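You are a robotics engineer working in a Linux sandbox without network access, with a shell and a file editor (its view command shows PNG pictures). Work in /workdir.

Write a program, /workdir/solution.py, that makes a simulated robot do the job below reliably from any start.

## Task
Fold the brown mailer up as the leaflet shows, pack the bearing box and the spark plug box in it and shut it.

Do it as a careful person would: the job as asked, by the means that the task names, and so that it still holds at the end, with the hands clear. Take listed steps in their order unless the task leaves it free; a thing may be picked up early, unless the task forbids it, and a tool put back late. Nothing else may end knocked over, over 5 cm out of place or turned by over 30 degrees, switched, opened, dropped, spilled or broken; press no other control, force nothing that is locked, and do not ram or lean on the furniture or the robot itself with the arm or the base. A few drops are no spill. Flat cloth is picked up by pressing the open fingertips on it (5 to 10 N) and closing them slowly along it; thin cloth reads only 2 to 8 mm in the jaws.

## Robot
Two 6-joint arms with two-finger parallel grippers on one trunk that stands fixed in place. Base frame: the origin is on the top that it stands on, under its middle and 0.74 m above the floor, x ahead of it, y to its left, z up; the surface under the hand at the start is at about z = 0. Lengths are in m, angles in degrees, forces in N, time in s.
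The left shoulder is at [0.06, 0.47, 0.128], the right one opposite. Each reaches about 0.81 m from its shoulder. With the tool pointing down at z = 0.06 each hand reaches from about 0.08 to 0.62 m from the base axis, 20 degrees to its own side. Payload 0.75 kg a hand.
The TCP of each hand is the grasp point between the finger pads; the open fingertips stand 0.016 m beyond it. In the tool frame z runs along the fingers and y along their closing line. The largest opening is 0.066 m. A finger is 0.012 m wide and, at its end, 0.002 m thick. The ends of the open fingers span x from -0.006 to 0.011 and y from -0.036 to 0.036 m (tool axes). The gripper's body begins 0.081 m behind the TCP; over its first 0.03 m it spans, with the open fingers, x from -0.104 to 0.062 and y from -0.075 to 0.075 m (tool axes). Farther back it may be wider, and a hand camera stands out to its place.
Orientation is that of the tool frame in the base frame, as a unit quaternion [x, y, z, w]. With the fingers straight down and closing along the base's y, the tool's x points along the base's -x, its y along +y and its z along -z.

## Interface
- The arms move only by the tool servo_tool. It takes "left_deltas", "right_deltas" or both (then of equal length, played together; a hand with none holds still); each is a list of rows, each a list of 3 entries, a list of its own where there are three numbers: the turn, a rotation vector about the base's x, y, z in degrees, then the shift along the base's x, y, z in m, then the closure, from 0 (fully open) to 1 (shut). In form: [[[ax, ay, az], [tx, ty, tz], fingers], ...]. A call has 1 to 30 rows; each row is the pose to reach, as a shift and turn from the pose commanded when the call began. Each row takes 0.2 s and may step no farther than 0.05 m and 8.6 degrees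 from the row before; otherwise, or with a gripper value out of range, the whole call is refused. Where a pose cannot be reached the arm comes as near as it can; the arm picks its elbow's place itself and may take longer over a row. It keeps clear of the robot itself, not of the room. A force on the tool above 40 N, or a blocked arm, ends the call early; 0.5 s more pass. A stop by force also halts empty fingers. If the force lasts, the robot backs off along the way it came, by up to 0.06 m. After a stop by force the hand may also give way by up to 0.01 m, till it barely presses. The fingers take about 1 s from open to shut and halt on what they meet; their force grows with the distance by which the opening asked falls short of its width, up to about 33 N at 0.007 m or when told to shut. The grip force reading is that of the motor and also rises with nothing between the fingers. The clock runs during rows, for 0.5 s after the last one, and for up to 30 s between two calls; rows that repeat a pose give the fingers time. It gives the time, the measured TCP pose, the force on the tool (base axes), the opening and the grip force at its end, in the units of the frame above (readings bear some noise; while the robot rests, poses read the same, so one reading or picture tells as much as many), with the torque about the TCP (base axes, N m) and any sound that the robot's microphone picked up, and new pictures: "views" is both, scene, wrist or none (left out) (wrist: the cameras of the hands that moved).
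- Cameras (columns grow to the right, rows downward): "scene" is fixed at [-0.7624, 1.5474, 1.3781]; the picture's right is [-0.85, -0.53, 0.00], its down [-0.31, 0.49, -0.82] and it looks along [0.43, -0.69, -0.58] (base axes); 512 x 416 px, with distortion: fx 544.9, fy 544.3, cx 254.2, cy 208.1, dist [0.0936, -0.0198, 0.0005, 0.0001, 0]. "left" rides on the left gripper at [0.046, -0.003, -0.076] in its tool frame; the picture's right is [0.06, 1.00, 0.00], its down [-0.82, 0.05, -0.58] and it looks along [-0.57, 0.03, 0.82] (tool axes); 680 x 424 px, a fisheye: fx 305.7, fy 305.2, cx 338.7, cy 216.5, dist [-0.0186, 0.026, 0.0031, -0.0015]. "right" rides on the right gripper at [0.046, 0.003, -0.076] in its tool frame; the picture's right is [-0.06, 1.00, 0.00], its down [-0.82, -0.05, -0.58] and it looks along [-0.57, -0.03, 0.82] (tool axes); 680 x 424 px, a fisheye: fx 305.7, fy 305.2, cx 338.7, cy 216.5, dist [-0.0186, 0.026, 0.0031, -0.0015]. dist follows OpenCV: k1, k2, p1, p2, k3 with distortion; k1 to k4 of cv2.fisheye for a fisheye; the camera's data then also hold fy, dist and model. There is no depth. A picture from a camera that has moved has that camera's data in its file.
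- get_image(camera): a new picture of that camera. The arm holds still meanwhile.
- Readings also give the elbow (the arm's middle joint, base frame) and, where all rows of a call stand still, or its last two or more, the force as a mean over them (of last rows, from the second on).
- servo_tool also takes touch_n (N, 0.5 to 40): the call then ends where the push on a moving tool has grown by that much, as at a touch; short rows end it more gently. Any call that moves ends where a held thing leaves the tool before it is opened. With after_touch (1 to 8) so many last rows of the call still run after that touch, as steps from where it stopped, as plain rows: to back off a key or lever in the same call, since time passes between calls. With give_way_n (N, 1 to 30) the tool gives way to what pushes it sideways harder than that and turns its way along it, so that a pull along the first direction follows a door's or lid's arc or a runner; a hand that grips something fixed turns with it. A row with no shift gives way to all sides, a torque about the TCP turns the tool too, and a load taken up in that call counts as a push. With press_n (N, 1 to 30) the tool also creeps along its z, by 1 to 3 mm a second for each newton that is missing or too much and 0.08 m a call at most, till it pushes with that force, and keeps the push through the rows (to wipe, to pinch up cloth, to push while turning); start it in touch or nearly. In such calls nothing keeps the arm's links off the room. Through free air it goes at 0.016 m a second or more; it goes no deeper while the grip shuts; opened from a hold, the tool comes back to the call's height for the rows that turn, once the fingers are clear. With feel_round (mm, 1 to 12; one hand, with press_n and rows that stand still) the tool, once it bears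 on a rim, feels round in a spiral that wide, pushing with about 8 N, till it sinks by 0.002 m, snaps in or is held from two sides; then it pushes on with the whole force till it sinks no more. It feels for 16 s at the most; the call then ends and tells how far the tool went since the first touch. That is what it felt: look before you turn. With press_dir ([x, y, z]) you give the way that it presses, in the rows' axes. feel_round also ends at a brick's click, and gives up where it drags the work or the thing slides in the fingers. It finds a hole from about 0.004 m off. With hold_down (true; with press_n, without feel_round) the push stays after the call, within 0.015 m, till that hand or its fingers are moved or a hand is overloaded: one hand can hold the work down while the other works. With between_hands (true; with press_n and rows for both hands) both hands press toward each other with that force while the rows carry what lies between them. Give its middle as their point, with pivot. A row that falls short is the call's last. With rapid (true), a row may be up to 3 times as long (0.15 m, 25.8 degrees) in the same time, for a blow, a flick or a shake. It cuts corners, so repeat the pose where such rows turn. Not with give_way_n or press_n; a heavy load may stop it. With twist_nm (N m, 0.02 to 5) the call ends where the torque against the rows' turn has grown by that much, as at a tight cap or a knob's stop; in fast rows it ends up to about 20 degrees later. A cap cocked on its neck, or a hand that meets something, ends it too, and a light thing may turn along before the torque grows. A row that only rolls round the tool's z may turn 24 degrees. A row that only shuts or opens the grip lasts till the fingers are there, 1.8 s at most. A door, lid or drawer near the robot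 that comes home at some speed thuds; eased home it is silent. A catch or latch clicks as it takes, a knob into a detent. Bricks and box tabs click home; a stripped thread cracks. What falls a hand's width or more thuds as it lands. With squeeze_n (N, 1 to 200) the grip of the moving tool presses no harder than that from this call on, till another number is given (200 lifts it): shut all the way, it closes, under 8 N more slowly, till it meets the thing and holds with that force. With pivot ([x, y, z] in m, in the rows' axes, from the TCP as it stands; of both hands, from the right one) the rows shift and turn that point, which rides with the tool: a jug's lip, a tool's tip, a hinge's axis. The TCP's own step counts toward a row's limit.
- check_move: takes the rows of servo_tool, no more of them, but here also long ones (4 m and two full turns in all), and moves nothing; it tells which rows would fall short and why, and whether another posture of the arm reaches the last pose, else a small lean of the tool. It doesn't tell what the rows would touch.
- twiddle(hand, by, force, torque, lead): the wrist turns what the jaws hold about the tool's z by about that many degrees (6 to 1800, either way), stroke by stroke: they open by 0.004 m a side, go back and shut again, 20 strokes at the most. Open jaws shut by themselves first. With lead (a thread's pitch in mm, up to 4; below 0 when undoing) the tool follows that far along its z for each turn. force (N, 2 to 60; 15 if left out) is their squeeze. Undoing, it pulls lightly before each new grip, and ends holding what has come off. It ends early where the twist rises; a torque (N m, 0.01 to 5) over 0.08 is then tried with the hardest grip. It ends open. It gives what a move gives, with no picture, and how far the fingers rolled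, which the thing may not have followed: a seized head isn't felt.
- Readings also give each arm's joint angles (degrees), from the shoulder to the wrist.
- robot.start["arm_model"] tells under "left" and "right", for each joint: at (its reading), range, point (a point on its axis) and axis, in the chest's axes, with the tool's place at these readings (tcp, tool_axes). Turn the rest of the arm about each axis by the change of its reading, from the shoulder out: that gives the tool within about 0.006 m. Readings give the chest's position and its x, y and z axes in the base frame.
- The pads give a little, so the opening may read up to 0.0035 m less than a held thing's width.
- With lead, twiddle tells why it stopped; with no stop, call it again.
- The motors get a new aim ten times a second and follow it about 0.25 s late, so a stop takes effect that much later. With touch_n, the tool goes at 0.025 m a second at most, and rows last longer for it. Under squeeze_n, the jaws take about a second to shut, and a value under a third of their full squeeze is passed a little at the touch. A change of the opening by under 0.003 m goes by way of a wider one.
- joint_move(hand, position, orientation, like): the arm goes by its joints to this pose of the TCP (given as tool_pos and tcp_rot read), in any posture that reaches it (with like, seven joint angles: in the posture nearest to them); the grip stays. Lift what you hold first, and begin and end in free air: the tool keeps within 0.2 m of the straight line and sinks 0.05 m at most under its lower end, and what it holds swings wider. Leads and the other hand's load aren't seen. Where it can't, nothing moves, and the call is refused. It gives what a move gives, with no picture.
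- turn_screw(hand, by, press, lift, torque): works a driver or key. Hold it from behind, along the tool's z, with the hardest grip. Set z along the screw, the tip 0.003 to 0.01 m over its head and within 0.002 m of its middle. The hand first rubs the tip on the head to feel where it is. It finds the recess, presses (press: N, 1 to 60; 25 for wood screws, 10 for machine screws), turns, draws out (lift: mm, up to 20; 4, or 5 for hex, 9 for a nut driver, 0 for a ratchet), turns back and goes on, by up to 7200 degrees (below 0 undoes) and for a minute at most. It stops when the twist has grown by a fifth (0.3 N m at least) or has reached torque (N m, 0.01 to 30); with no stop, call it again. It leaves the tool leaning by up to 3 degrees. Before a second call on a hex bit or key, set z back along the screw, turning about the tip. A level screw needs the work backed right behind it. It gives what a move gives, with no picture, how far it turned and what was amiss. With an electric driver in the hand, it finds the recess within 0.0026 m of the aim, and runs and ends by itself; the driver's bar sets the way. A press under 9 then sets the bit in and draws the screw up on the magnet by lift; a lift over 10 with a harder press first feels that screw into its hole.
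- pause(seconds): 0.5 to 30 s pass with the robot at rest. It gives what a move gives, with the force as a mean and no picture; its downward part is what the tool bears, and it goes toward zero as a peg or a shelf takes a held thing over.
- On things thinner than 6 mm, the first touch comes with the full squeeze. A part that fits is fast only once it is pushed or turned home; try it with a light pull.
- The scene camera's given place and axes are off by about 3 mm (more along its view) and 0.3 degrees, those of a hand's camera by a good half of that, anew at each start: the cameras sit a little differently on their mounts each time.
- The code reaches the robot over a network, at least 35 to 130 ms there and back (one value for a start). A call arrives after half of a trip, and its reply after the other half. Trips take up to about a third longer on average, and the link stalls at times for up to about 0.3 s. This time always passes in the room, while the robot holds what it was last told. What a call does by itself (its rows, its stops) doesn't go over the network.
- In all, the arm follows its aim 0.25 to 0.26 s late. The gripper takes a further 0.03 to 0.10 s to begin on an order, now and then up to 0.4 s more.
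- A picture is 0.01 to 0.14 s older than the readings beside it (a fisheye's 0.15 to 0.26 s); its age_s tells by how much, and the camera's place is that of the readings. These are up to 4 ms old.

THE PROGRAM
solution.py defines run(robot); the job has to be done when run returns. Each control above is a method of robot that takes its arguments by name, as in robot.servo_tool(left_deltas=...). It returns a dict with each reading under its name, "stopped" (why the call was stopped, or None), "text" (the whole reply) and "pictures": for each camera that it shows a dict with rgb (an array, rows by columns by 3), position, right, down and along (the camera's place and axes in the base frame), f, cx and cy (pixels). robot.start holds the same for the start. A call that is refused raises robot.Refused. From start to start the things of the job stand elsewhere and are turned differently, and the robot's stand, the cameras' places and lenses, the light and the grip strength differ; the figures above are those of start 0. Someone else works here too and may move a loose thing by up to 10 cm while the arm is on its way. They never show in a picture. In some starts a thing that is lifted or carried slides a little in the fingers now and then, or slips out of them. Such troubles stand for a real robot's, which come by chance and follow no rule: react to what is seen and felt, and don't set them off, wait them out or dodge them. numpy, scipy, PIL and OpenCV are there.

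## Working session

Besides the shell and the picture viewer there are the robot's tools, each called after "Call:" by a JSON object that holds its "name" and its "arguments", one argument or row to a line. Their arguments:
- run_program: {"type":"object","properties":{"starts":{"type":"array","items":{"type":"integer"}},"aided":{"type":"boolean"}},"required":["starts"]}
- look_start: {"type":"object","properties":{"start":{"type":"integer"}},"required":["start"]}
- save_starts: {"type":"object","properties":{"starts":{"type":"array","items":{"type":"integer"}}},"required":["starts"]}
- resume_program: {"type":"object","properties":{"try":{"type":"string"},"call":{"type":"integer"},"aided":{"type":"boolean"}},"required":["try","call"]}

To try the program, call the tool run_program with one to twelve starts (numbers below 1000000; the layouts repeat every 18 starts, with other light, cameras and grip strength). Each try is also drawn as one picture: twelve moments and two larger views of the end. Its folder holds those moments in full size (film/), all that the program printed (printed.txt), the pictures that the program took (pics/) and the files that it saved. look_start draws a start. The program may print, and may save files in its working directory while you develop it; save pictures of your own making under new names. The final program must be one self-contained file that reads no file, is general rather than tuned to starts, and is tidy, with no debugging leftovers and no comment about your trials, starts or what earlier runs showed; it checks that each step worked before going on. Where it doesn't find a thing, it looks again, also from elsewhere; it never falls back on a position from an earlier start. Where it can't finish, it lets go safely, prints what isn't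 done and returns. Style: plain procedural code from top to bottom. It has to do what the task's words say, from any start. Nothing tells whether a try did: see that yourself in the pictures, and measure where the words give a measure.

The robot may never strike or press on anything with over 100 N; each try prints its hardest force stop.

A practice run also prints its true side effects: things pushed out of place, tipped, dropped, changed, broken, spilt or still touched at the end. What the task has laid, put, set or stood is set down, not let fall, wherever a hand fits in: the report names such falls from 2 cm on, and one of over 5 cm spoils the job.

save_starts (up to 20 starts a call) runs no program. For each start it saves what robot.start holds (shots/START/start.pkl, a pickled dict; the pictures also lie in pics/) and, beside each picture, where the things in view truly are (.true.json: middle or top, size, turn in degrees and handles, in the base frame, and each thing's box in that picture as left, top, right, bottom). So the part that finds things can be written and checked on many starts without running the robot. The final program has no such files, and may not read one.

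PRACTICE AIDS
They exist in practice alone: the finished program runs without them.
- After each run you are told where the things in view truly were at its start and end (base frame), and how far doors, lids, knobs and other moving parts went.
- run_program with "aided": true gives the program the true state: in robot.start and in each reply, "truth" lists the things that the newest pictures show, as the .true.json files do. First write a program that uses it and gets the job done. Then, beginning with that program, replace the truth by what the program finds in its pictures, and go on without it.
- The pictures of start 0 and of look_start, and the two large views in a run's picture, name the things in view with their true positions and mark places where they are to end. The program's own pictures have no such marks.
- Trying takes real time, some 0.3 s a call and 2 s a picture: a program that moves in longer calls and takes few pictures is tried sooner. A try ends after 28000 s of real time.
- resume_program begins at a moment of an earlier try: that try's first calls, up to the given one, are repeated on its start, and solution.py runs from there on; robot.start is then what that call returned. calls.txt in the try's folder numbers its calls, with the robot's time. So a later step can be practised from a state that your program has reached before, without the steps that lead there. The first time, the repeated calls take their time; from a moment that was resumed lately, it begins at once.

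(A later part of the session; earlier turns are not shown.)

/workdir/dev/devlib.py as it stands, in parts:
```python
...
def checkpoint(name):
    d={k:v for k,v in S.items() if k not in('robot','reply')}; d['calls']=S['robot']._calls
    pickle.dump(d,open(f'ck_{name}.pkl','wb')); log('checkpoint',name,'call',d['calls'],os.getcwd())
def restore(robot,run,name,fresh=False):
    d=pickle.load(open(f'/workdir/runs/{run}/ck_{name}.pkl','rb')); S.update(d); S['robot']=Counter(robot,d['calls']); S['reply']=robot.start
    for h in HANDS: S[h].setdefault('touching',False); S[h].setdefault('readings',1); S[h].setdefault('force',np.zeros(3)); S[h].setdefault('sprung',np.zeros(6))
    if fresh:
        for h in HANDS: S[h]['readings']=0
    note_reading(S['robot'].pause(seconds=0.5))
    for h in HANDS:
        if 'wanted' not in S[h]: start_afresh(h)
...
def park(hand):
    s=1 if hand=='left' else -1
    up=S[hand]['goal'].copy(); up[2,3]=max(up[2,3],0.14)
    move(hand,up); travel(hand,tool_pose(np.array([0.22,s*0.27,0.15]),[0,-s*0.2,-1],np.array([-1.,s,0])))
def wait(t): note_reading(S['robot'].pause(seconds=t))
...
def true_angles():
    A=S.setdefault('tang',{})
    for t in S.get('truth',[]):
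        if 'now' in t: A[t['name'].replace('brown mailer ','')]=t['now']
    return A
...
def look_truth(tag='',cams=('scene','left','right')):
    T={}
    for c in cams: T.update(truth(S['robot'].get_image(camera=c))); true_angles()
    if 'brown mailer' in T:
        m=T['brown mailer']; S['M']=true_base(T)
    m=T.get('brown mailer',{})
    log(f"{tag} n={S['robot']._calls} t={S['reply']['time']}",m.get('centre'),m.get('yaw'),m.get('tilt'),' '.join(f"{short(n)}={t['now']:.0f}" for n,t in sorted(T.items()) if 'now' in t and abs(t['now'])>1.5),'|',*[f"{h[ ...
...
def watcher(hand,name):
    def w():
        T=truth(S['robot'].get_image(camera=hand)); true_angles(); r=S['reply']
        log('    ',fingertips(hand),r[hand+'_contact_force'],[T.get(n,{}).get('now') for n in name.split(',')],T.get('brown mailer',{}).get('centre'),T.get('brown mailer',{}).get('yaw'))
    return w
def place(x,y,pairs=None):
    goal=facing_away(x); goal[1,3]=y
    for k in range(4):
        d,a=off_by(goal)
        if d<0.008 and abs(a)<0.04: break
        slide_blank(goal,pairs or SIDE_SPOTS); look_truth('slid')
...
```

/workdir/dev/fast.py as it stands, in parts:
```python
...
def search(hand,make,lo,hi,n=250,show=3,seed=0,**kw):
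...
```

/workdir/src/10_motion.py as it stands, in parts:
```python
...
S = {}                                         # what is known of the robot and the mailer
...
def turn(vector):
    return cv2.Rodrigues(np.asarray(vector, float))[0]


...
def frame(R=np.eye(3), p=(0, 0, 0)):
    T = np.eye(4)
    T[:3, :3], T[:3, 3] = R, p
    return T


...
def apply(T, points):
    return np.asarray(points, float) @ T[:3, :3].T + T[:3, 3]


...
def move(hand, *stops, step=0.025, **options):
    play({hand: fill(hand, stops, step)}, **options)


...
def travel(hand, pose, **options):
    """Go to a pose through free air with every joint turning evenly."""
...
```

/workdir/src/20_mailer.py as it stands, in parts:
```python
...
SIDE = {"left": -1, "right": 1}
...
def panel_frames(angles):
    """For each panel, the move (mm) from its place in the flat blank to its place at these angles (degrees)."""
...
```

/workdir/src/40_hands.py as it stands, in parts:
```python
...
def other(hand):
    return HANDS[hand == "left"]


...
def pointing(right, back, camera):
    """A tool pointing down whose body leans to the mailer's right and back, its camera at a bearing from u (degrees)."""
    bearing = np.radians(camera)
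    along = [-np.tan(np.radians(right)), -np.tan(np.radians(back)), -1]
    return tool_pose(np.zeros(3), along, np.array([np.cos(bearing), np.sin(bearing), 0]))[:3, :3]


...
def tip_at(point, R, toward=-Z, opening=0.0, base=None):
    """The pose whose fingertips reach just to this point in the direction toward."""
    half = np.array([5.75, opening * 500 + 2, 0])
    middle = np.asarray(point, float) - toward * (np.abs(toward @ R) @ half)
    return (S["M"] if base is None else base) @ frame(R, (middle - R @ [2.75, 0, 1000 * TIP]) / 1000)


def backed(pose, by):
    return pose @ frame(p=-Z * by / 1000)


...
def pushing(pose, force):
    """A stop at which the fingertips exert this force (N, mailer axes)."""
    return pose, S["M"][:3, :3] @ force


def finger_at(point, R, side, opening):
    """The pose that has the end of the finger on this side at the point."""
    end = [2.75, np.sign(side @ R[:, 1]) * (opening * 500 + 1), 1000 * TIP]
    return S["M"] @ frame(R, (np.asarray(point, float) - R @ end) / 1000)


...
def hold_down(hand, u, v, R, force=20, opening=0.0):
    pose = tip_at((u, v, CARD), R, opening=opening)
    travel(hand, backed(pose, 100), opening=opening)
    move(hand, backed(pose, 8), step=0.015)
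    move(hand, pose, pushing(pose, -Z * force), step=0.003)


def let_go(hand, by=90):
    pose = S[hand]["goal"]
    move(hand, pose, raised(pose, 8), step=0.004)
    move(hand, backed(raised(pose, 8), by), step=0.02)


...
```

```bash
cd /workdir && cat dev/devlib.py dev/main.py dev/b.sh dev/l.sh dev/p.sh dev/exp.py dev/fast.py dev/t12.py
```

```text
# ---------------------------------------------------------------- DEV
import pickle, os, sys, time
np.set_printoptions(suppress=True, linewidth=200, precision=1)
def log(*a):
    with open('log.txt','a') as f: print(*a,file=f)
def truth(reply=None):
    return {t['name'].replace('brown mailer ',''):t for t in (reply or S['reply']).get('truth',[])}
def short(n): return ''.join(w[0] for w in n.split()) if ' ' in n else n
def true_base(T=None):
    T=T or truth(); m=T['brown mailer']; return frame(turn(Z*np.radians(m['yaw'])),np.array(m['centre'])*[1,1,0])
def report(tag=''):
    T=truth(); m=T.get('brown mailer',{})
    log(f"{tag} n={S['robot']._calls} t={S['reply']['time']}",m.get('centre'),m.get('yaw'),m.get('tilt'),' '.join(f"{short(n)}={t['now']:.0f}" for n,t in sorted(T.items()) if 'now' in t and abs(t['now'])>1.5),'|',*[f"{h[0]}:{miss(h)*1000}" for h in HANDS],S['reply'].get('sound',''))
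class Counter:
    def __init__(s,r,n): s._r=r; s._calls=n; s.start=r.start; s.Refused=r.Refused
    def __getattr__(s,k):
        f=getattr(s._r,k)
        def g(**kw):
            out=f(**kw); s._calls+=1
            ALL.append((s._calls,k,kw,{'aims':{h:S[h]['aim'].copy() for h in HANDS},**{a:b for a,b in out.items() if a not in('pictures','truth')}}))
            if k=='servo_tool': TRACE.append((s._calls,out))
            if 'truth' in out: S['truth']=out['truth']
            SOUND.extend(f'{k}:{v}' for k,v in out.items() if 'sound' in k or 'heard' in k)
            return out
        return g
def checkpoint(name):
    d={k:v for k,v in S.items() if k not in('robot','reply')}; d['calls']=S['robot']._calls
    pickle.dump(d,open(f'ck_{name}.pkl','wb')); log('checkpoint',name,'call',d['calls'],os.getcwd())
def restore(robot,run,name,fresh=False):
    d=pickle.load(open(f'/workdir/runs/{run}/ck_{name}.pkl','rb')); S.update(d); S['robot']=Counter(robot,d['calls']); S['reply']=robot.start
    for h in HANDS: S[h].setdefault('touching',False); S[h].setdefault('readings',1); S[h].setdefault('force',np.zeros(3)); S[h].setdefault('sprung',np.zeros(6))
    if fresh:
        for h in HANDS: S[h]['readings']=0
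    note_reading(S['robot'].pause(seconds=0.5))
    for h in HANDS:
        if 'wanted' not in S[h]: start_afresh(h)
def mm(*p): return np.array(p,float)/1000
def lean(deg,toward):
    a=np.radians(deg); return unit(toward)*np.sin(a)-Z*np.cos(a)
def P(p,along,cam,grasp=(0,0,TIP)): return S['M']@tool_pose(mm(*p),along,np.array(cam,float),grasp)
def snap(*c):
    for n in c or ('scene',): S['robot'].get_image(camera=n)
def park(hand):
    s=1 if hand=='left' else -1
    up=S[hand]['goal'].copy(); up[2,3]=max(up[2,3],0.14)
    move(hand,up); travel(hand,tool_pose(np.array([0.22,s*0.27,0.15]),[0,-s*0.2,-1],np.array([-1.,s,0])))
def wait(t): note_reading(S['robot'].pause(seconds=t))
def low_tip(along,cam,opening):
    T=tool_pose(np.zeros(3),along,np.array(cam,float)); s=-np.sign(T[2,1])
    return (0.0025,s*(opening/2+0.0005),TIP)
def true_angles():
    A=S.setdefault('tang',{})
    for t in S.get('truth',[]):
        if 'now' in t: A[t['name'].replace('brown mailer ','')]=t['now']
    return A
def keep(tag):
    "record state for later drawing"
    K=S.setdefault('_keep',[]) if False else KEEP
    K.append(dict(tag=tag,M=S['M'].copy(),ang=dict(true_angles()),arms={h:dict(S[h]) for h in HANDS})); pickle.dump(K,open('keep.pkl','wb'))
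KEEP=[]
def look_truth(tag='',cams=('scene','left','right')):
    T={}
    for c in cams: T.update(truth(S['robot'].get_image(camera=c))); true_angles()
    if 'brown mailer' in T:
        m=T['brown mailer']; S['M']=true_base(T)
    m=T.get('brown mailer',{})
    log(f"{tag} n={S['robot']._calls} t={S['reply']['time']}",m.get('centre'),m.get('yaw'),m.get('tilt'),' '.join(f"{short(n)}={t['now']:.0f}" for n,t in sorted(T.items()) if 'now' in t and abs(t['now'])>1.5),'|',*[f"{h[0]}:{miss(h)*1000}" for h in HANDS],*SOUND); SOUND.clear(); keep(tag)
SOUND=[]
TRACE=[]
def trace(n=20,hands=HANDS):
    for c,r in TRACE[-n:]:
        o=[]
        for h in hands:
            T=forward(S[h],np.radians(r[h+'_joint angles'])[JOINTS]+S[h]['offset'])[0]; o+=[1000*apply(inverse(S['M'])@T,[0.00275,0,TIP]),np.round(r[h+'_contact_force']).astype(int)]
        log('  ',c,*o)
ALL=[]
def watcher(hand,name):
    def w():
        T=truth(S['robot'].get_image(camera=hand)); true_angles(); r=S['reply']
        log('    ',fingertips(hand),r[hand+'_contact_force'],[T.get(n,{}).get('now') for n in name.split(',')],T.get('brown mailer',{}).get('centre'),T.get('brown mailer',{}).get('yaw'))
    return w
def place(x,y,pairs=None):
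    goal=facing_away(x); goal[1,3]=y
    for k in range(4):
        d,a=off_by(goal)
        if d<0.008 and abs(a)<0.04: break
        slide_blank(goal,pairs or SIDE_SPOTS); look_truth('slid')
def rowwise(hand,*stops,step=0.002,name=None):
    "one row a call, logging"
    aims,end=plan_rows(hand,fill(hand,stops,step)); arm=S[hand]
    for a in aims:
        b=forward(arm,arm['aim'])[0]; T=forward(arm,a)[0]; arm['aim']=a; arm['touching']=True
        r=S['robot'].servo_tool(**{hand+'_deltas':[[np.degrees(turn_vector(T[:3,:3]@b[:3,:3].T)).tolist(),(T[:3,3]-b[:3,3]).tolist(),arm['closure']]]},views='none'); note_reading(r)
        log('   ',fingertips(hand),*[S['M'][:3,:3].T@r[h+'_contact_force'] for h in (hand,other(hand))],np.degrees(a-arm['q']).round(2),r['stopped'] or '')
        if r['stopped']: raise Failed(r['stopped'])
    arm.update(end)

_run=run
def run(robot):
    import traceback
    try: _run(robot)
    except Exception:
        log(''.join(l for l in traceback.format_exc().splitlines(True) if not l.strip().startswith(('~','^')))[-900:])
        try: look_truth('crash')
        except Exception: pass
    pickle.dump((ALL,{h:S[h] for h in HANDS}),open('all.pkl','wb'))
#!/bin/bash
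cd /workdir; cat src/*.py dev/devlib.py ${1:-dev/exp.py} dev/main.py > solution.py; python3 -m py_compile solution.py
#!/bin/bash
cd /workdir; d=runs/$(ls runs | tail -1); echo $d; tail -${1:-60} $d/log.txt | cut -c1-260
#!/bin/bash
# last N pictures of the last run
cd /workdir; d=runs/$(ls runs | tail -1); python3 dev/mont.py view/a.png ${2:-2} ${3:-1} $(ls $d/pics/*${4}.png | tail -${1:-4})
def run(robot):
    restore(robot,'042_start7','c',True); look_truth('start')
    hold_down('right',150,0,pointing(44,0,0),18,0.064); checkpoint('h')
    W=watcher('left','back wall,lid,front wall'); out=unit([-0.33,0.944,0])
    def ang(w,l): return {'back wall':w,'lid':l}
    def drag(w,l,R,f,d=0):
        T=panel_frames(ang(w,l))['lid']; way=R[:,2] if R[:,2]@T[:3,2]<0 else T[:3,:3]@-out
        return pushing(tip_at(apply(T,[-104,215,0])+way*20+Y*(8+d),R,-Y),-Y*f)
    def face(w,l,spot,R,f):
        n='lid' if spot[1]>119.6 else 'back wall'; T=panel_frames(ang(w,l))[n]; return pushing(tip_at(apply(T,[*spot,0]),R,T[:3,2]),T[:3,2]*f)
    R=pointing(-20,28,94); R2=pointing(-12,32,94)
    st=drag(28,12,R,0,12)
    travel('left',backed(st[0],50),opening=0); move('left',st,step=0.01); W()
    for st in (drag(30,20,R,2),drag(55,26,R,2),face(80,26,(-85,190),R,2),face(95,18,(-50,140),R2,3),face(105,14,(0,110),R2,5),face(125,12,(0,110),R2,5),face(150,12,(0,110),R2,7)):
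        move('left',st,step=0.007); W()
    wait(6); look_truth('over',('scene',))
    move('left',*[face(w,12,(0,110),R2,f) for w,f in ((130,4),(110,2),(90,0),(70,0))],step=0.008); W()
    move('left',backed(S['left']['goal'],70)); look_truth('free')
    let_go('right'); park('left'); park('right'); look_truth('parked'); checkpoint('c')
    for k in range(3): wait(30); look_truth('later')
# DEV fast clearance
class Body:
    def __init__(s,parts):
        s.names=list(parts); H=[_hull(v) for v in parts.values()]
        s.eq=[np.unique(h.equations.round(5),axis=0) for h,_,_ in H]; P_=[np.unique((p/3).round()*3,axis=0) if False else p[::2] for _,p,_ in H]
        s.pts=np.concatenate(P_+[v for v in parts.values()]); s.own=np.concatenate([[k]*len(p) for k,p in enumerate(P_)]+[[k]*len(v) for k,v in enumerate(parts.values())])
        s.E=np.concatenate(s.eq).astype(np.float32); s.cut=np.cumsum([0]+[len(e) for e in s.eq])[:-1]
    def sd(s,p): return np.maximum.reduceat(p.astype(np.float32)@s.E[:,:3].T+s.E[:,3],s.cut,axis=1)
_G={}
def gripper(o):
    o=round(o*1000)
    if o not in _G: _G[o]=Body(grip_parts(o))
    return _G[o]
_W={}
def world(ang):
    k=(tuple(sorted(ang.items())),S['M'].round(4).tobytes())
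    if k not in _W: _W[k]=Body({**mailer_solids(ang),**mast_solids()})
    return _W[k]
def room(T,o,B,TB=np.eye(4),near=14,slope=True):
    "least clearance of the gripper at T (mm, mailer frame) from body B; near the fingertips it is scaled up"
    G=gripper(o); rel=inverse(TB)@T
    def weigh(d,p):
        r=np.hypot(TIP*1000-p[:,2],np.maximum(0,np.abs(p[:,1])-o*500)) if slope else np.full(len(p),99.)
        return np.where(r[:,None]<near,99,d*np.maximum(1,60/np.maximum(r,1))[:,None])
    a=weigh(B.sd(apply(rel,G.pts)),G.pts); p=apply(inverse(rel),B.pts); b=weigh(G.sd(p),p)
    i,j=np.unravel_index(a.argmin(),a.shape); k,l=np.unravel_index(b.argmin(),b.shape)
    out=min((a[i,j],G.names[G.own[i]]+'/'+B.names[j]),(b[k,l],G.names[l]+'/'+B.names[B.own[k]]))
    if slope:
        z=weigh(apply(T,G.pts)[:,2:3],G.pts)[:,0]; out=min(out,(z.min(),G.names[G.own[z.argmin()]]+'/bench'))
    return out
natural=posture
def judge(hand,states,q5min=20):
    "states: (pose, opening, angles, other pose or None, other opening)"
    worst=(99,''); q=None; Q=[]
    for pose,o,ang,op,oo in states:
        T=to_mm(pose); worst=min(worst,room(T,o,world(ang)))
        if op is not None:
            d,n=room(T,o,gripper(oo),to_mm(op),slope=False); worst=min(worst,(d*0.7,n+'*'))
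    if worst[0]<S.get('floor',-99): return worst,None
    for pose,*_ in states:
        q,bad=natural(hand,pose) if q is None else solve_joints(S[hand],pose,q); Q.append(np.degrees(q).round())
        lim=np.degrees(np.minimum(q-S[hand]['limits'][0],S[hand]['limits'][1]-q)).min()
        worst=min(worst,(-bad*1e4 if bad>1e-3 else 99,'reach'),(lim*1.5,'limit'),((abs(np.degrees(q[4]))-q5min)*1.5+10,'straight'))
    return worst,Q
def search(hand,make,lo,hi,n=250,show=3,seed=0,**kw):
    rng=np.random.default_rng(seed); lo,hi=np.array(lo,float),np.array(hi,float); res=[]; S['floor']=-99
    for k in range(n):
        if k<n//2: x=rng.uniform(lo,hi)
        else: x=np.clip(res[rng.integers(min(4,len(res)))][1]+rng.normal(size=len(lo))*(hi-lo)*0.08*(1.1-k/n)*2,lo,hi)
        x=x.round(); w,Q=judge(hand,make(*x),**kw); res.append((w,x,Q)); res.sort(key=lambda r:-r[0][0])
        if len(res)>6: S['floor']=res[5][0][0]
    S['floor']=-99
    for w,x,Q in res[:show]: print(f'{w[0]:.1f} {w[1]}',x,Q and Q[0],Q and Q[-1])
    return res[0][1]
from off import *
S['M']=frame(turn(-Z*np.pi/2),[0.25,0.0,0])
A0={'back wall':86,'lid':13,'front wall':83,'left front ear':-7,'left back ear':-7,'right front ear':-7,'right back ear':-7}
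def ear(name,x,A0):
    a0,b0,a1,b1,r=x; out=[]
    for t in (0,0.3,0.55,0.8,1):
        A={**A0,name:-7+162*t}; T=panel_frames(A)[name]; R=pointing(a0+(a1-a0)*t,b0+(b1-b0)*t,r)
        out.append((tip_at(apply(T,[128,72 if 'back' in name else -72,0]),R,T[:3,2]),A))
    return out
for seed in (0,1):
  xb=search('right',lambda *x:[(p,0,A,None,0) for p,A in ear('right back ear',x,A0)],(20,0,0,-45,-180),(55,45,50,0,180),n=600,show=1,seed=seed)
A1={**A0,'right back ear':90}
for seed in (0,1):
  xf=search('right',lambda *x:[(p,0,A,None,0) for p,A in ear('right front ear',x,A1)],(0,-45,0,-10,-180),(55,0,50,30,180),n=600,show=1,seed=seed)
for seed in (0,1):
  xf0=search('right',lambda *x:[(p,0,A,None,0) for p,A in ear('right front ear',x,A0)],(0,-45,0,-10,-180),(55,0,50,30,180),n=600,show=1,seed=seed)
W=ear('right back ear',xb,A0)[2:]+ear('right front ear',xf,A1)[2:]
for seed in (0,1):
  search('left',lambda u,v,a,b,r:[(tip_at((u,v,3),pointing(a,b,r)),0,A,p,0) for p,A in W],(-70,-15,-50,-25,0),(0,15,-10,10,360),n=500,show=1,seed=seed)
```

```bash
cd /workdir && cat dev/viz.py dev/off.py dev/cam.py dev/flat.py dev/mont.py dev/c.py; ls start0 start0/pics shots/7 shots/7/pics; ls runs | tail -5
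```

```text
# DEV: clearance + drawing (mm, mailer frame)
from scipy.spatial import ConvexHull
def _box(x,y,z): return np.array([(a,b,c) for a in x for b in y for c in z],float)
def grip_parts(o):
    P_={}
    for s in (1,-1):
        f=np.concatenate([_box(x,[s*(o/2+y[0]),s*(o/2+y[1])],[z]) for z,x,y in ((16,(-3,8.5),(0,2)),(-20,(-17,15),(3.5,19)),(-45,(-26,22),(6,25)))])
        P_['finger%+d'%s]=f; P_['root%+d'%s]=_box((-26,27),(s*(o/2+6),s*(o/2+25)),(-36,-81))
    P_.update(rail=_box((-28,25),(-75,75),(-102,-81)),motor=_box((-40,15),(-30,30),(-135,-95)),bracket=_box((-112,-40),(-22,22),(-135,-97)),cam=_box((25,62),(-13,13),(-93,-73)),wrist=_box((-38,38),(-38,38),(-225,-135)))
    return P_
def to_mm(T):
    T=inverse(S['M'])@T; T[:3,3]*=1000; return T
def _rod(a,b,r):
    z=unit(b-a); x=unit(np.cross(z,[0.3,0.2,1])); y=np.cross(z,x)
    return np.array([p+r*(np.cos(t)*x+np.sin(t)*y) for p in (a,b) for t in np.arange(8)*np.pi/4])
def arm_solids(hand,pose=None,opening=None):
    arm=S[hand]; q=arm['q']+arm['offset']; bad=0
    if pose is not None: q,bad=solve_joints(arm,pose,q)
    T,pts,_=forward(arm,q); o=(arm['opening'] if opening is None else opening)*1000
    G={k:apply(to_mm(T),v) for k,v in grip_parts(o).items()}; pts=apply(inverse(S['M']),pts)*1000
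    G['forearm']=_rod(pts[2],pts[4],28)
    return G,q,bad
def mailer_solids(ang):
    F=panel_frames(ang); return {n:apply(F[n],[(u,v,z) for z in (0,3) for u,v in PANELS[n][3]]) for n in PANELS}
def mast_solids():
    f=lambda p:apply(inverse(S['M']),p)*1000
    return {'leaflet':f(np.array([(0.465+0.58*z+d,y,z) for y in (-0.3,0.2) for z in (0,0.27) for d in (0,0.1)])),'mastfoot':_rod(f([0,0,0.004]),f([0,0,0.09]),48),'mast':_rod(f([0,0,0.09]),f([-0.08,0,0.5]),30)}
def _hull(P_):
    h=ConvexHull(P_); E=set()
    for i,(s,nb) in enumerate(zip(h.simplices,h.neighbors)):
        for k in range(3):
            if h.equations[i,:3]@h.equations[nb[k],:3]<0.9999: E.add(tuple(sorted(np.delete(s,k))))
    pts=np.concatenate([np.linspace(P_[a],P_[b],int(np.linalg.norm(P_[a]-P_[b])/4)+2) for a,b in E])
    return h,pts,E
def gaps(A,B,lim=15):
    HA={k:_hull(v) for k,v in A.items()}; HB={k:_hull(v) for k,v in B.items()}; out={}
    sd=lambda h,p:(p@h.equations[:,:3].T+h.equations[:,3]).max(1).min()
    for b,(hb,pb,_) in HB.items():
        d,a=min((min(sd(ha,pb),sd(hb,pa)),a) for a,(ha,pa,_) in HA.items())
        if d<lim: out[b]=f'{a}:{d:.0f}'
    return out
def clear(hand,pose,opening,ang,other=None,lim=12):
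    G,q,bad=arm_solids(hand,pose,opening); B={**mailer_solids(ang),**mast_solids()}
    if other: B.update({'o_'+k:v for k,v in arm_solids(*other)[0].items()})
    low=min((v[:,2].min(),k) for k,v in G.items() if 'finger' not in k)
    return f"q={np.degrees(q).round()} {'UNREACH %.0f'%(bad*1000) if bad>1e-3 else ''} low={low[1]}:{low[0]:.0f} {gaps(G,B,lim)}"
def draw(groups,views=((0,0),(90,0),(-35,35)),size=420,span=420,centre=(0,20,90),label=''):
    ims=[]
    for az,el in views:
        a,e=np.radians([az,el]); r=np.array([np.cos(a),np.sin(a),0]); f=np.array([-np.sin(a)*np.cos(e),np.cos(a)*np.cos(e),-np.sin(e)]); up=np.cross(r,f)
        im=np.full((size,size,3),245,np.uint8); zb=np.full((size,size),1e9); k=size/span; yy,xx=np.mgrid[:size,:size]
        pr=lambda p:np.c_[(p-centre)@r*k+size/2,size/2-(p-centre)@up*k,(p-centre)@f]
        for G,col in groups:
            for P_ in G.values():
                h=ConvexHull(P_); Q=pr(P_)
                for s,eq in zip(h.simplices,h.equations):
                    if eq[:3]@f>-1e-3: continue
                    m=np.zeros((size,size),np.uint8); cv2.fillConvexPoly(m,(Q[s,:2]*16).astype(np.int32),1,8,4); m=m>0
                    c=np.linalg.lstsq(np.c_[Q[s,:2],np.ones(3)],Q[s,2],rcond=None)[0]; z=np.clip(c[0]*xx[m]+c[1]*yy[m]+c[2],Q[s,2].min(),Q[s,2].max())
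                    w=z<zb[m]; Y_,X_=yy[m][w],xx[m][w]; zb[Y_,X_]=z[w]; im[Y_,X_]=np.array(col)*(0.6+0.4*abs(eq[:3]@unit([0.3,-0.5,0.8])))
        edge=(np.abs(cv2.Laplacian(np.minimum(zb,900),cv2.CV_64F))>5); im[edge]=im[edge]//2
        if el==0: y=int(size/2+centre[2]*k); im[y,:]=(0,120,0)
        ims.append(im)
    im=np.hstack(ims); cv2.putText(im,label,(4,14),0,0.5,(0,0,200)); return im
def picture(ang,L=(None,None),R=(None,None),**kw):
    return draw([(mailer_solids(ang),(110,170,225)),(arm_solids('left',*L)[0],(220,150,150)),(arm_solids('right',*R)[0],(150,150,220)),(mast_solids(),(170,170,170))],**kw)
def seed(hand,pose):
    "follow from the parked pose so that the posture is the natural one"
    arm=S[hand]; s=1 if hand=='left' else -1
    a=tool_pose(np.array([0.22,s*0.24,0.15]),[0,-s*0.2,-1],np.array([-1.,s,0])); q=arm.setdefault('q_start',arm['q'])
    q,_=solve_joints(arm,a,q)
    for t in np.linspace(0,1,12): q,_=solve_joints(arm,blend(a,pose,t),q)
    arm['q']=q
def chk(hand,pose,op,ang,other=None,lim=12,tag=''):
    pose=pose[0] if isinstance(pose,tuple) else pose
    seed(hand,pose)
    if other: seed(other[0],other[1])
    print(tag,clear(hand,pose,op,ang,other,lim))
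# offline environment: from off import *
import glob
for f in sorted(glob.glob('/workdir/src/*.py'))+['/workdir/dev/devlib.py','/workdir/dev/viz.py','/workdir/dev/fast.py']: exec(compile(open(f).read(),f,'exec'))
class _R: start=pickle.load(open('/workdir/shots/3/start.pkl','rb'))
set_up_arms(_R); S['M']=frame(turn(-Z*np.pi/2),[0.17,0,0])
def lastrun(): return sorted(glob.glob('/workdir/runs/*'))[-1]
import numpy as np, cv2, json, pickle
from scipy.spatial.transform import Rotation as Rot
def loadpic(path):
    p=json.load(open(path[:-4]+'.json')); 
    for k in ['position','right','down','along','dist']: p[k]=np.array(p[k],float)
    p['rgb']=cv2.imread(path)[:,:,::-1].copy(); return p
def camT(p):
    T=np.eye(4); R=np.stack([p['right'],p['down'],p['along']],1); U,_,V=np.linalg.svd(R); T[:3,:3]=U@V; T[:3,3]=p['position']; return T
def projc(p,X):
    d=p['dist']
    if p['model']=='fisheye':
        r=np.hypot(X[...,0],X[...,1])+1e-12; t=np.arctan2(r,X[...,2]); t2=t*t
        s=t*(1+t2*(d[0]+t2*(d[1]+t2*(d[2]+t2*d[3]))))/r
        x,y=X[...,0]*s,X[...,1]*s
    else:
        a,b=X[...,0]/X[...,2],X[...,1]/X[...,2]; r2=a*a+b*b; k=1+r2*(d[0]+r2*(d[1]+r2*d[4]))
        x=a*k+2*d[2]*a*b+d[3]*(r2+2*a*a); y=b*k+d[2]*(r2+2*b*b)+2*d[3]*a*b
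    return np.stack([p['f']*x+p['cx'],p['fy']*y+p['cy']],-1)
def proj(p,X,T=None):
    T=camT(p) if T is None else T
    return projc(p,(X-T[:3,3])@T[:3,:3])
def truth(s):
    T={}
    for c in ['scene','left','right']:
        for t in json.load(open(f'/workdir/shots/{s}/pics/000_{c}.true.json'))['things']: T[t['name']]=t
    return T
REF={'back wall':(0,88.2),'front wall':(0,-87.7),'left back ear':(-115,86.6),'right back ear':(115,86.6),'left front ear':(-115,-86.6),'right front ear':(115,-86.6),'left inner wall':(-194.15,0),'right inner wall':(194.15,0),'left outer wall':(-125,0),'right outer wall':(125,0),'left wall top':(-159.9,0),'right wall top':(159.9,0),'lid':(0,174.7),'left lid wing':(-105.4,174.8),'right lid wing':(105.4,174.8),'tuck flap':(0,257.5)}
def flatpose(T):
    A=[(0,0)];B=[T['brown mailer']['centre'][:2]]
    for n,v in REF.items():
        if 'brown mailer '+n in T: A.append(v);B.append(T['brown mailer '+n]['centre'][:2])
    A=np.array(A)/1000;B=np.array(B);a=A-A.mean(0);b=B-B.mean(0)
    th=np.arctan2((a[:,0]*b[:,1]-a[:,1]*b[:,0]).sum(),(a*b).sum())
    M=np.eye(4);M[:3,:3]=Rot.from_euler('z',th).as_matrix();M[:2,3]=B.mean(0)-M[:2,:2]@A.mean(0);return M
def rectify(p,M,T=None,z=0.003,res=0.0005,ur=(-.24,.24),vr=(-.135,.3)):
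    u=np.arange(ur[0],ur[1],res);v=np.arange(vr[1],vr[0],-res);U,V=np.meshgrid(u,v)
    X=np.stack([U,V,U*0+z],-1)@M[:3,:3].T+M[:3,3]
    q=proj(p,X,T).astype(np.float32)
    return cv2.remap(p['rgb'],q[...,0],q[...,1],cv2.INTER_CUBIC)
def unproj(p,q):
    q=np.atleast_2d(np.array(q,float)); K=np.array([[p['f'],0,p['cx']],[0,p['fy'],p['cy']],[0,0,1]])
    x=(q[:,0]-p['cx'])/p['f'];y=(q[:,1]-p['cy'])/p['fy'];rd=np.hypot(x,y);t=rd.copy();d=p['dist']
    for _ in range(20): t2=t*t; t=rd/(1+t2*(d[0]+t2*(d[1]+t2*(d[2]+t2*d[3]))))
    return np.c_[x/rd*np.sin(t),y/rd*np.sin(t),np.cos(t)]
from cam import *
from scipy.ndimage import map_coordinates
HALF=[(0,-109.5),(7,-112.5),(10,-119.5),(90,-119.5),(90,-117.5),(115.5,-116),(142.5,-101),(142.5,-60),(142.5,-58),(156.3,-58),(156.3,-55),(163.2,-55),(225,-51),(225,-41),(227.5,-39),(227.5,-21),(225,-19),(225,19),(227.5,21),(227.5,39),(225,41),(225,51),(163.2,55),(156.3,55),(156.3,58),(142.5,58),(142.5,101),(115.5,116),(90,117.5),(86,121),(95,124),(108,133),(122,149),(136.5,172),(136.5,203),(83,222),(83,229.2),(78,229.2),(78,266),(75,277),(69,283.5),(58,286.5),(0,286.5)]
def outline(H=HALF,step=4):
    P=np.array(H+[(-u,v) for u,v in H[::-1]][1:-1],float); pts=[];nr=[]
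    for a,b in zip(P,np.roll(P,-1,0)):
        L=np.linalg.norm(b-a)
        if L<8: continue
        n=int((L-4)/step)+1; d=(b-a)/L
        for t in np.linspace(2.5,L-2.5,n): pts.append(a+d*t); nr.append([d[1],-d[0]])
    return np.array(pts)/1000,np.array(nr)
def feats(p):
    f=cv2.GaussianBlur(p['rgb'].astype(np.float32),(0,0),0.8)
    return (f[...,0]-f[...,1])/(f[...,0]+f[...,1]+8), f.mean(2)
def fitflat(p,C,O=None,verbose=False):
    # C: camera pose in mailer frame
    ch,I=feats(p); pts,nr=O or outline()
    for rng in (40,25,12,6,4,3):
        s=np.arange(-rng-3,rng+3.01,0.5)
        facing=((C[:2,3]-pts)*nr).sum(1)>0
        X=np.c_[pts,np.where(facing,0.0,0.003)]
        q=proj(p,X,C); tq=proj(p,X+np.c_[-nr[:,1],nr[:,0],nr[:,0]*0]*1e-3,C)-q; nq=proj(p,X+np.c_[nr,nr[:,0]*0]*1e-3,C)-q
        n=np.c_[tq[:,1],-tq[:,0]]; n/=np.linalg.norm(n,axis=1)[:,None]; n*=np.sign((n*nq).sum(1))[:,None]
        S=q[:,None]+n[:,None]*s[None,:,None]
        c=map_coordinates(ch,[S[...,1],S[...,0]],order=1,cval=0); i=map_coordinates(I,[S[...,1],S[...,0]],order=1,cval=0)
        g=c[:,:-12]-c[:,12:]; ok=(np.minimum(i[:,:-12],i[:,12:])>50)&(c[:,:-12]>0.02)&(c[:,12:]<-0.04)
        g1=(c[:,4:-8]-c[:,8:-4])*ok; k=g1.argmax(1); good=g1.max(1)>0.04
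        w_=np.clip(g1-0.5*g1.max(1)[:,None],0,None)*(abs(np.arange(g1.shape[1])[None]-k[:,None])<5)
        d=(w_*s[6:-6]).sum(1)/(w_.sum(1)+1e-9)
        tgt=(q*n).sum(1)+d
        for it in range(5):
            def res(C): return ((proj(p,X,C)*n).sum(1)-tgt)[good]
            r=res(C); Jm=[]
            for j in range(6):
                e=np.zeros(6);e[j]=1e-5; Jm.append((res(C@se3(e))-r)/1e-5)
            Jm=np.array(Jm).T; w=1/(1+(r/max(0.6,rng/6))**2)
            C=C@se3(-np.linalg.solve(Jm.T@(Jm*w[:,None])+np.diag([1e2]*3+[1e3]*3),Jm.T@(w*r)))
    r=res(C)
    return C,good.sum(),np.median(abs(r))
def se3(e):
    T=np.eye(4);T[:3,:3]=Rot.from_rotvec(e[:3]).as_matrix();T[:3,3]=e[3:];return T
def toolT(r,h):
    T=np.eye(4);T[:3,:3]=Rot.from_quat(r[h+'_tcp_rot']).as_matrix();T[:3,3]=r[h+'_tool_pos'];return T
import sys, cv2, numpy as np
def mont(files, out, cols=3, scale=1.0, labels=None):
    ims=[cv2.imread(f) if isinstance(f,str) else f for f in files]
    h=max(i.shape[0] for i in ims); w=max(i.shape[1] for i in ims)
    rows=(len(ims)+cols-1)//cols
    M=np.zeros((rows*h,cols*w,3),np.uint8)
    for k,i in enumerate(ims):
        i=i.copy()
        lab = labels[k] if labels else (files[k].split('/')[-1] if isinstance(files[k],str) else str(k))
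        cv2.putText(i,lab,(4,14),cv2.FONT_HERSHEY_SIMPLEX,0.5,(0,255,255),1)
        M[k//cols*h:k//cols*h+i.shape[0],k%cols*w:k%cols*w+i.shape[1]]=i
    if scale!=1: M=cv2.resize(M,None,fx=scale,fy=scale,interpolation=cv2.INTER_AREA if scale<1 else cv2.INTER_CUBIC)
    cv2.imwrite(out,M)
if __name__=='__main__':
    mont(sys.argv[4:],sys.argv[1],int(sys.argv[2]),float(sys.argv[3]))
# calls of the last run: c.py hand [n]
from off import *
A,arms=pickle.load(open(lastrun()+'/all.pkl','rb')); S.update(arms)
K=pickle.load(open(lastrun()+'/keep.pkl','rb')); S['M']=K[-1]['M']
h=sys.argv[1]; n=int(sys.argv[2]) if len(sys.argv)>2 else 10
for c,k,kw,o in [a for a in A if a[1] in('servo_tool','pause')][-n:]:
    q=np.radians(o[h+'_joint angles'])[JOINTS]; T=forward(S[h],q+S[h]['offset'])[0]
    print(c,[(x[0],len(v)) for x,v in kw.items() if 'deltas' in x],o['time'],'F',S['M'][:3,:3].T@o[h+'_contact_force'],'tip',1000*apply(inverse(S['M'])@T,[0.00275,0,TIP]),'q',np.degrees(q).round(),'op',o[h+'_opening'],(o['stopped'] or '')[:30])
shots/7:
pics
start.pkl

shots/7/pics:
000_left.json
000_left.png
000_left.true.json
000_right.json
000_right.png
000_right.true.json
000_scene.json
000_scene.png
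000_scene.true.json

start0:
pics

start0/pics:
000_left.json
000_left.png
000_right.json
000_right.png
000_scene.json
000_scene.png
039_start7
040_start7
041_start7
042_start7
043_start7
```

View /workdir/start0/pics/000_scene.png

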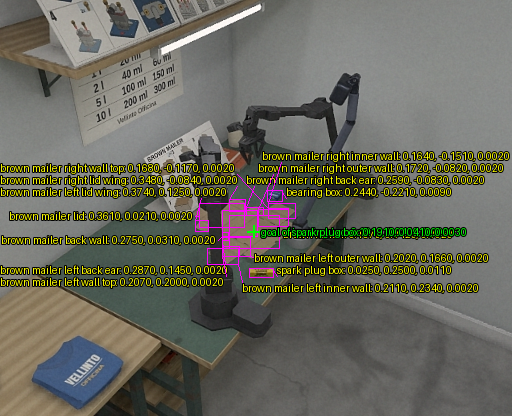

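```bash
cd /workdir && ls runs/043_start7 runs/043_start7/pics | head -60; tail -8 runs/043_start7/log.txt | cut -c1-250; python3 dev/mont.py view/a.png 3 1 $(ls runs/043_start7/pics/*.png | tail -3)
```

```text
runs/043_start7:
all.pkl
calls.txt
ck_c.pkl
ck_h.pkl
film
film.png
keep.pkl
log.txt
pics
printed.txt
solution.py

runs/043_start7/pics:
240_right.json
240_right.png
242_scene.json
242_scene.png
243_left.json
243_left.png
244_right.json
244_right.png
252_left.json
252_left.png
254_left.json
254_left.png
256_left.json
256_left.png
258_left.json
258_left.png
260_left.json
260_left.png
262_left.json
262_left.png
264_left.json
264_left.png
267_left.json
267_left.png
269_scene.json
269_scene.png
271_left.json
271_left.png
273_scene.json
273_scene.png
274_left.json
274_left.png
275_right.json
275_right.png
283_scene.json
283_scene.png
284_left.json
284_left.png
285_right.json
285_right.png
288_scene.json
288_scene.png
289_left.json
289_left.png
290_right.json
290_right.png
over n=222 t=386.7 [0.21, 0.053, 0.002] -93.0 0 bw=145 fw=83 lbe=-19 lid=13 rbe=-19 rfe=-6 | l:[5.6 1.4 1.2] r:[-0.6 -2.4 -1.4]
     [ 1.  80.2 48.7] [6.4, -8.1, 2.6] [85.9, 13.3, 83.1] [0.21, 0.053, 0.002] -93.0
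free n=228 t=391.8 [0.21, 0.053, 0.002] -93.0 0 bw=86 fw=83 lbe=-7 lid=13 rbe=-7 rfe=-6 | l:[-0.3  0.8  0.4] r:[-0.7 -2.3 -1.4]
parked n=238 t=411.9 [0.21, 0.053, 0.002] -93.0 0 lbe=-7 lfe=-6 lid=13 rbe=-7 | l:[-0.6  0.8 -0.1] r:[-0.  -0.   0.7]
checkpoint c call 238 /workdir/runs/043_start7
later n=242 t=442.7 [0.21, 0.053, 0.002] -93.0 0 lbe=-7 lfe=-6 lid=13 rbe=-7 | l:[-0.7  0.9  0.3] r:[0.4 0.3 1.8]
later n=246 t=473.5 [0.21, 0.053, 0.002] -93.0 0 lbe=-7 lfe=-6 lid=13 rbe=-7 | l:[-0.7  0.9  0.2] r:[0.6 0.5 2.3]
later n=250 t=504.3 [0.21, 0.053, 0.002] -93.0 0 lbe=-7 lfe=-6 lid=13 rbe=-7 | l:[-0.7  0.9 -0. ] r:[0.6 0.6 2. ]
```

View /workdir/view/a.png

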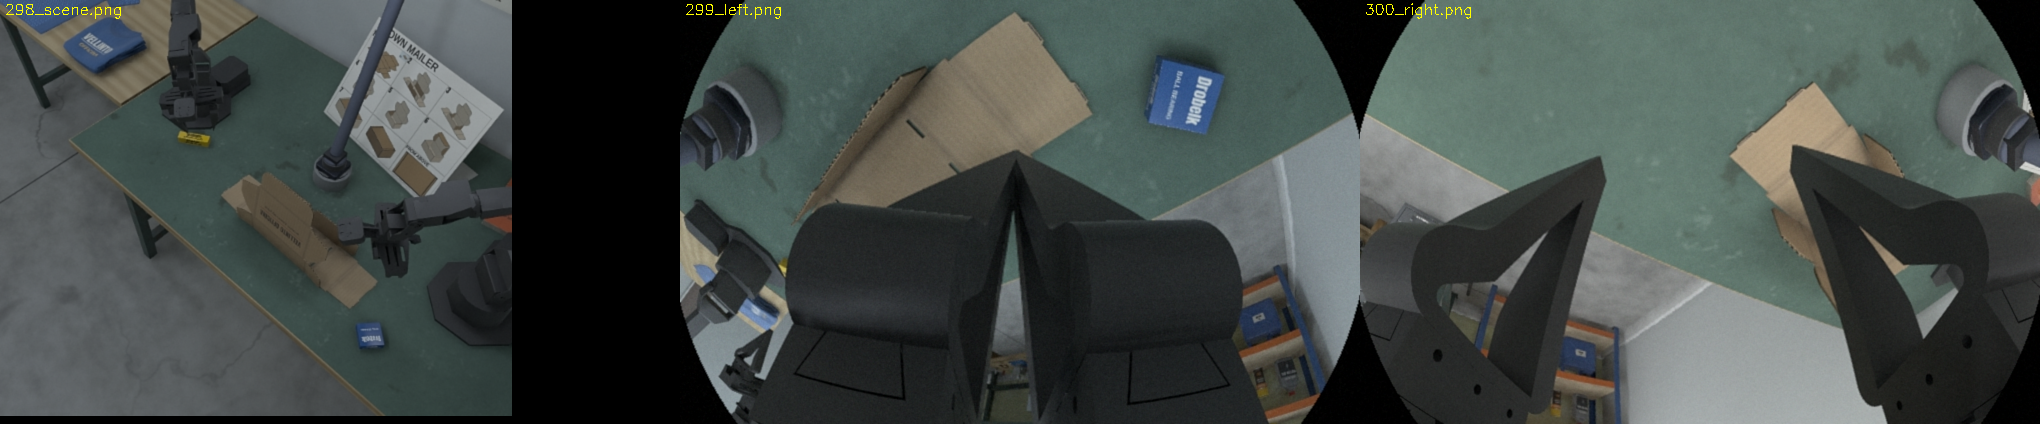

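```bash
cd /workdir/dev && cat > t14.py <<'E'
from off import *
import fast_patch
S['M']=frame(turn(-Z*np.pi/2),[0.25,0.0,0])
A0={'back wall':86,'lid':13,'front wall':83,'left front ear':-7,'left back ear':-7,'right front ear':-7,'right back ear':-7}
def ear(name,x,A0):
    a0,b0,a1,b1,r0,dr,o=x; out=[]; o=o/1000 if o>8 else 0; sg=1 if 'back' in name else -1
    for t in (0,0.2,0.4,0.6,0.8,1):
        A={**A0,name:-7+160*t}; T=panel_frames(A)[name]; R=pointing(a0+(a1-a0)*t,b0+(b1-b0)*t,r0+dr*t)
        p=apply(T,[127,74*sg,-10 if t==0 else 0])
        pose=finger_at(p-T[:3,2]*4,R,Y*sg,o) if o else tip_at(p,R,T[:3,2])
        if 0<t<0.5: A={**A,name:A[name]+15}
        out.append((pose,o,A,None,0))
    return out
import sys
if sys.argv[1]=='b':
  for seed,r in enumerate((0,90,180,270)):
    search('right',lambda *x:ear('right back ear',x,A0),(25,-5,10,-45,r-45,-70,0),(55,40,55,0,r+45,70,50),n=700,show=1,seed=seed)
else:
  for seed,r in enumerate((0,90,180,270)):
    search('right',lambda *x:ear('right front ear',x,{**A0,'right back ear':90}),(0,-45,0,-15,r-45,-70,0),(55,5,55,30,r+45,70,0),n=700,show=1,seed=seed)
E
sed -i '/fast_patch/d' t14.py; export OMP_NUM_THREADS=1 OPENBLAS_NUM_THREADS=1; time (python3 t14.py b > /tmp/b.txt & python3 t14.py f > /tmp/f.txt; wait); cat /tmp/b.txt /tmp/f.txt
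```

```text
5.0 root-1/right lid wing [ 36.  13.  53. -24.  -6. -17.  39.] [ 38.  17. 115.  52.  46. -77.] [  59.   15.  133.  154.   23. -155.]
7.0 finger-1/right back ear [ 52.  24.  53. -24.  89.   0.   1.] [ 29.  24. 116.  71.  57. 151.] [ 56.  16. 133. 149.  25.  99.]
9.7 rail/right wall top [ 49.  35.  52. -27. 150. -70.   6.] [ 29.  29. 107.  61.  66. 121.] [ 58.  15. 133. 158.  23.  97.]
8.5 rail/right wall top [ 55.  21.  53. -30. 289. -23.   7.] [ 29.  25. 118.  77.  56. -46.] [ 57.  16. 133. 162.  25. -90.]
4.8 finger-1/right front ear [ 55. -19.  55.  22.  30.  61.   0.] [ 69.   5. 156. 170.  36. 125.] [ 50.  18. 130.  98.  44. 138.]
10.6 root+1/right front ear [ 47. -18.  48.  16. 113. -41.   0.] [  73.    1.  152.   -1.  -22. -119.] [ 53.  15. 128. -93. -36. -14.]
7.2 finger+1/right front ear [ 55. -13.  48.  14. 135. -52.   0.] [ 65.   6. 155. 158.  37.  60.] [ 53.  14. 129.  89.  35. 157.]
5.7 bracket/right lid wing [  6. -34.  52.  14. 300. -53.   0.] [ 91.  12. 124. -47.  50.  90.] [ 52.  16. 130.  99.  37. -23.]
real	0m58.007s
user	1m35.328s
sys	0m8.764s
```

```bash
cd /workdir/dev && cat > t15.py <<'E'
from off import *
S['M']=frame(turn(-Z*np.pi/2),[0.25,0.0,0])
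A0={'back wall':86,'lid':13,'front wall':83,'left front ear':-7,'left back ear':-7,'right front ear':-7,'right back ear':-7}
def ear(name,x,A0):
    a0,b0,a1,b1,r0,dr=x; out=[]; sg=1 if 'back' in name else -1
    for t in (0.6,1):
        A={**A0,name:-7+160*t}; T=panel_frames(A)[name]; R=pointing(a0+(a1-a0)*t,b0+(b1-b0)*t,r0+dr*t)
        p=apply(T,[127,74*sg,-10 if t==0 else 0])
        out.append((tip_at(p,R,T[:3,2]),A))
    return out
W=ear('right back ear',(52,24,53,-24,89,0),A0)+ear('right front ear',(52,-15,48,15,120,-40),A0)
for seed,r in enumerate((90,180,270)):
  search('left',lambda u,v,a,b,r:[(tip_at((u,v,3),pointing(a,b,r)),0,A,p,0) for p,A in W],(-30,-25,-45,-25,r-45),(10,25,-5,10,r+45),n=300,show=2,seed=seed)
E
export OMP_NUM_THREADS=1 OPENBLAS_NUM_THREADS=1; time python3 t15.py
```

```text
14.7 finger+1/front wall [-26.   6.  -5. -17.  92.] [ 73.  27.  94. -19.  50. -93.] [ 73.  27.  94. -19.  50. -93.]
14.4 rail/front wall [-26.   5.  -6. -17.  93.] [ 73.  27.  95. -19.  49. -91.] [ 73.  27.  95. -19.  49. -91.]
9.6 rail/lid [ -3. -14. -25. -11. 181.] [ 70.  22. 106.  -3.  25. -19.] [ 70.  22. 106.  -3.  25. -19.]
9.5 rail/lid [ -2. -14. -24. -11. 180.] [ 70.  22. 105.  -4.  27. -19.] [ 70.  22. 105.  -4.  27. -19.]
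0.7 bracket/lid [-26. -12. -10.  -9. 252.] [70. 25. 98. -7. 46. 57.] [70. 25. 98. -7. 46. 57.]
0.6 bracket/lid [-24. -14. -13.  -8. 251.] [ 69.  24. 100.  -4.  42.  54.] [ 69.  24. 100.  -4.  42.  54.]
real	0m10.458s
user	0m9.530s
sys	0m0.834s
```

```bash
cd /workdir && cat > dev/exp.py <<'E'
def mpoint(hand,out,back,camera):
    return pointing(out,back,camera) if hand=='right' else pointing(-out,back,180-camera)
def ear(hand,end,top=153):
    s=SIDE[hand]; name=f'{hand} {end} ear'; A0=dict(true_angles()); W=watcher(hand,f'{name},{end} wall,lid,{hand} lid wing')
    a,b=(((52,24,89),(53,-24,89)) if end=='back' else ((52,-15,120),(48,15,80)))
    def at(ang,f,off=0):
        t=np.clip((ang+7)/160,0,1); R=mpoint(hand,*(np.array(a)*(1-t)+np.array(b)*t))
        T=panel_frames({**A0,name:ang})[name]
        return pushing(tip_at(apply(T,[127*s,74 if end=='back' else -74,-off]),R,T[:3,2]),T[:3,2]*f)
    st=at(-7,0,14)
    travel(hand,backed(st[0],70),opening=0); move(hand,st,step=0.012); W()
    for seg in ((0,15,30),(45,60,75),(90,105,120),(135,top)):
        move(hand,*[at(x,3) for x in seg],step=0.006); W()
    wait(5); W()
    move(hand,at(130,1.5),at(110,0),at(90,0),at(75,0),step=0.008); W()
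    move(hand,backed(S[hand]['goal'],70)); W()
def run(robot):
    restore(robot,'043_start7','c',True); look_truth('start')
    place(0.25,0); look_truth('placed'); checkpoint('p')
    for hand in ('right','left'):
        o=other(hand); park(hand)
        hold_down(o,-26*SIDE[hand],0,mpoint(o,12,-17,88),18)
        ear(hand,'back'); ear(hand,'front'); look_truth('ears')
        park(hand); let_go(o); park(o)
    look_truth('parked'); checkpoint('c')
E
dev/b.sh
```

```text
(no output)
```

Call:
{"name": "resume_program", "arguments": {
  "try": "runs/043_start7",
  "call": 238,
  "aided": true
}}

```text
start 7: the program ran to its end; ended at 622 s after 121 calls; force stops 0; side effects: none; picture: runs/044_start7/film.png
truly, at the start (base frame, m): brown mailer middle [0.175, 0.055, 0.002], turned 107.0 degrees; bearing box middle [0.296, 0.347, 0.009], turned -43.0 degrees; brown mailer inside top [0.171, 0.053, 0.003], turned 107.0 degrees; spark plug box middle [0.167, -0.367, 0.011], turned 121.0 degrees; brown mailer left front ear middle [0.291, -0.03, 0.002], turned to -0.0 degrees (shut 90.0, open 0.0); brown mailer left wall top middle [0.222, -0.098, 0.002], turned to 0.0 degrees (shut 90.0, open 0.0); brown mailer left inner wall middle [0.232, -0.131, 0.002], turned to 0.0 degrees (shut 90.0, open 0.0); brown mailer left outer wall middle [0.211, -0.065, 0.002], turned to -0.0 degrees (shut 90.0, open 0.0); brown mailer right front ear middle [0.224, 0.19, 0.002], turned to -0.0 degrees (shut 90.0, open 0.0); brown mailer front wall middle [0.259, 0.08, 0.002], turned to 0.0 degrees (shut 90.0, open 0.0); brown mailer left back ear middle [0.126, -0.081, 0.002], turned to 0.0 degrees (shut 90.0, open 0.0); brown mailer right wall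 top middle [0.128, 0.207, 0.002], turned to 0.0 degrees (shut 90.0, open 0.0); brown mailer right outer wall middle [0.138, 0.174, 0.002], turned to -0.0 degrees (shut 90.0, open 0.0); brown mailer right inner wall middle [0.118, 0.24, 0.002], turned to 0.0 degrees (shut 90.0, open 0.0); brown mailer back wall middle [0.09, 0.029, 0.002], turned to -0.0 degrees (shut 90.0, open 0.0); brown mailer left lid wing middle [0.038, -0.097, 0.002], turned to 0.0 degrees (shut 90.0, open 0.0)
truly, at the end (base frame, m): brown mailer middle [0.253, 0.002, 0.002], turned -95.0 degrees; bearing box middle [0.296, 0.347, 0.009], turned -43.0 degrees; brown mailer inside top [0.257, 0.002, 0.003], turned -95.0 degrees; spark plug box middle [0.167, -0.367, 0.011], turned 121.0 degrees; brown mailer right inner wall middle [0.237, -0.191, 0.003], turned to 0.0 degrees (shut 90.0, open 0.0); brown mailer left inner wall middle [0.269, 0.196, 0.002], turned to -0.0 degrees (shut 90.0, open 0.0); brown mailer right wall top middle [0.239, -0.157, 0.002], turned to -0.1 degrees (shut 90.0, open 0.0); brown mailer right lid wing middle [0.326, -0.11, 0.116], turned to 1.0 degrees (shut 90.0, open 0.0); brown mailer left wall top middle [0.266, 0.162, 0.002], turned to -0.2 degrees (shut 90.0, open 0.0); brown mailer left lid wing middle [0.341, 0.1, 0.117], turned to 7.2 degrees (shut 90.0, open 0.0); brown mailer right outer wall middle [0.242, -0.122, 0.002], turned to 0.6 degrees (shut 90.0, open 0.0); brown mailer left front ear middle [0.216, 0.091, 0.038], turned to 100.7 degrees (shut 90.0, open 0.0); brown mailer right front ear middle [0.201, -0.084, 0.039], turned to 90.1 degrees (shut 90.0, open 0.0); brown mailer left outer wall middle [0.263, 0.127, 0.002], turned to 0.3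 degrees (shut 90.0, open 0.0); brown mailer left back ear middle [0.302, 0.092, 0.038], turned to 82.3 degrees (shut 90.0, open 0.0); brown mailer lid middle [0.335, -0.005, 0.116], turned to 10.7 degrees (shut 90.0, open 0.0)
truly, parts that move: brown mailer left front ear turns from 90 (shut) to 0 (open) degrees: -0 at the start, -6.5 to 171.7 on the way, 100.7 at the end; brown mailer left wall top turns from 90 (shut) to 0 (open) degrees: 0 at the start, -0.2 to 0 on the way, -0.2 at the end; brown mailer left inner wall turns from 90 (shut) to 0 (open) degrees: 0 at the start, 0 to 0.2 on the way, -0 at the end; brown mailer left outer wall turns from 90 (shut) to 0 (open) degrees: -0 at the start, -0 to 0.4 on the way, 0.3 at the end; brown mailer right front ear turns from 90 (shut) to 0 (open) degrees: -0 at the start, -6.5 to 153.9 on the way, 90.1 at the end; brown mailer front wall turns from 90 (shut) to 0 (open) degrees: 0 at the start, 0 to 92.4 on the way, 69 at the end; brown mailer left back ear turns from 90 (shut) to 0 (open) degrees: 0 at the start, -19.3 to 141 on the way, 82.3 at the end; brown mailer right wall top turns from 90 (shut) to 0 (open) degrees: 0 at the start, -0.1 to 1.4 on the way, -0.1 at the end
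```

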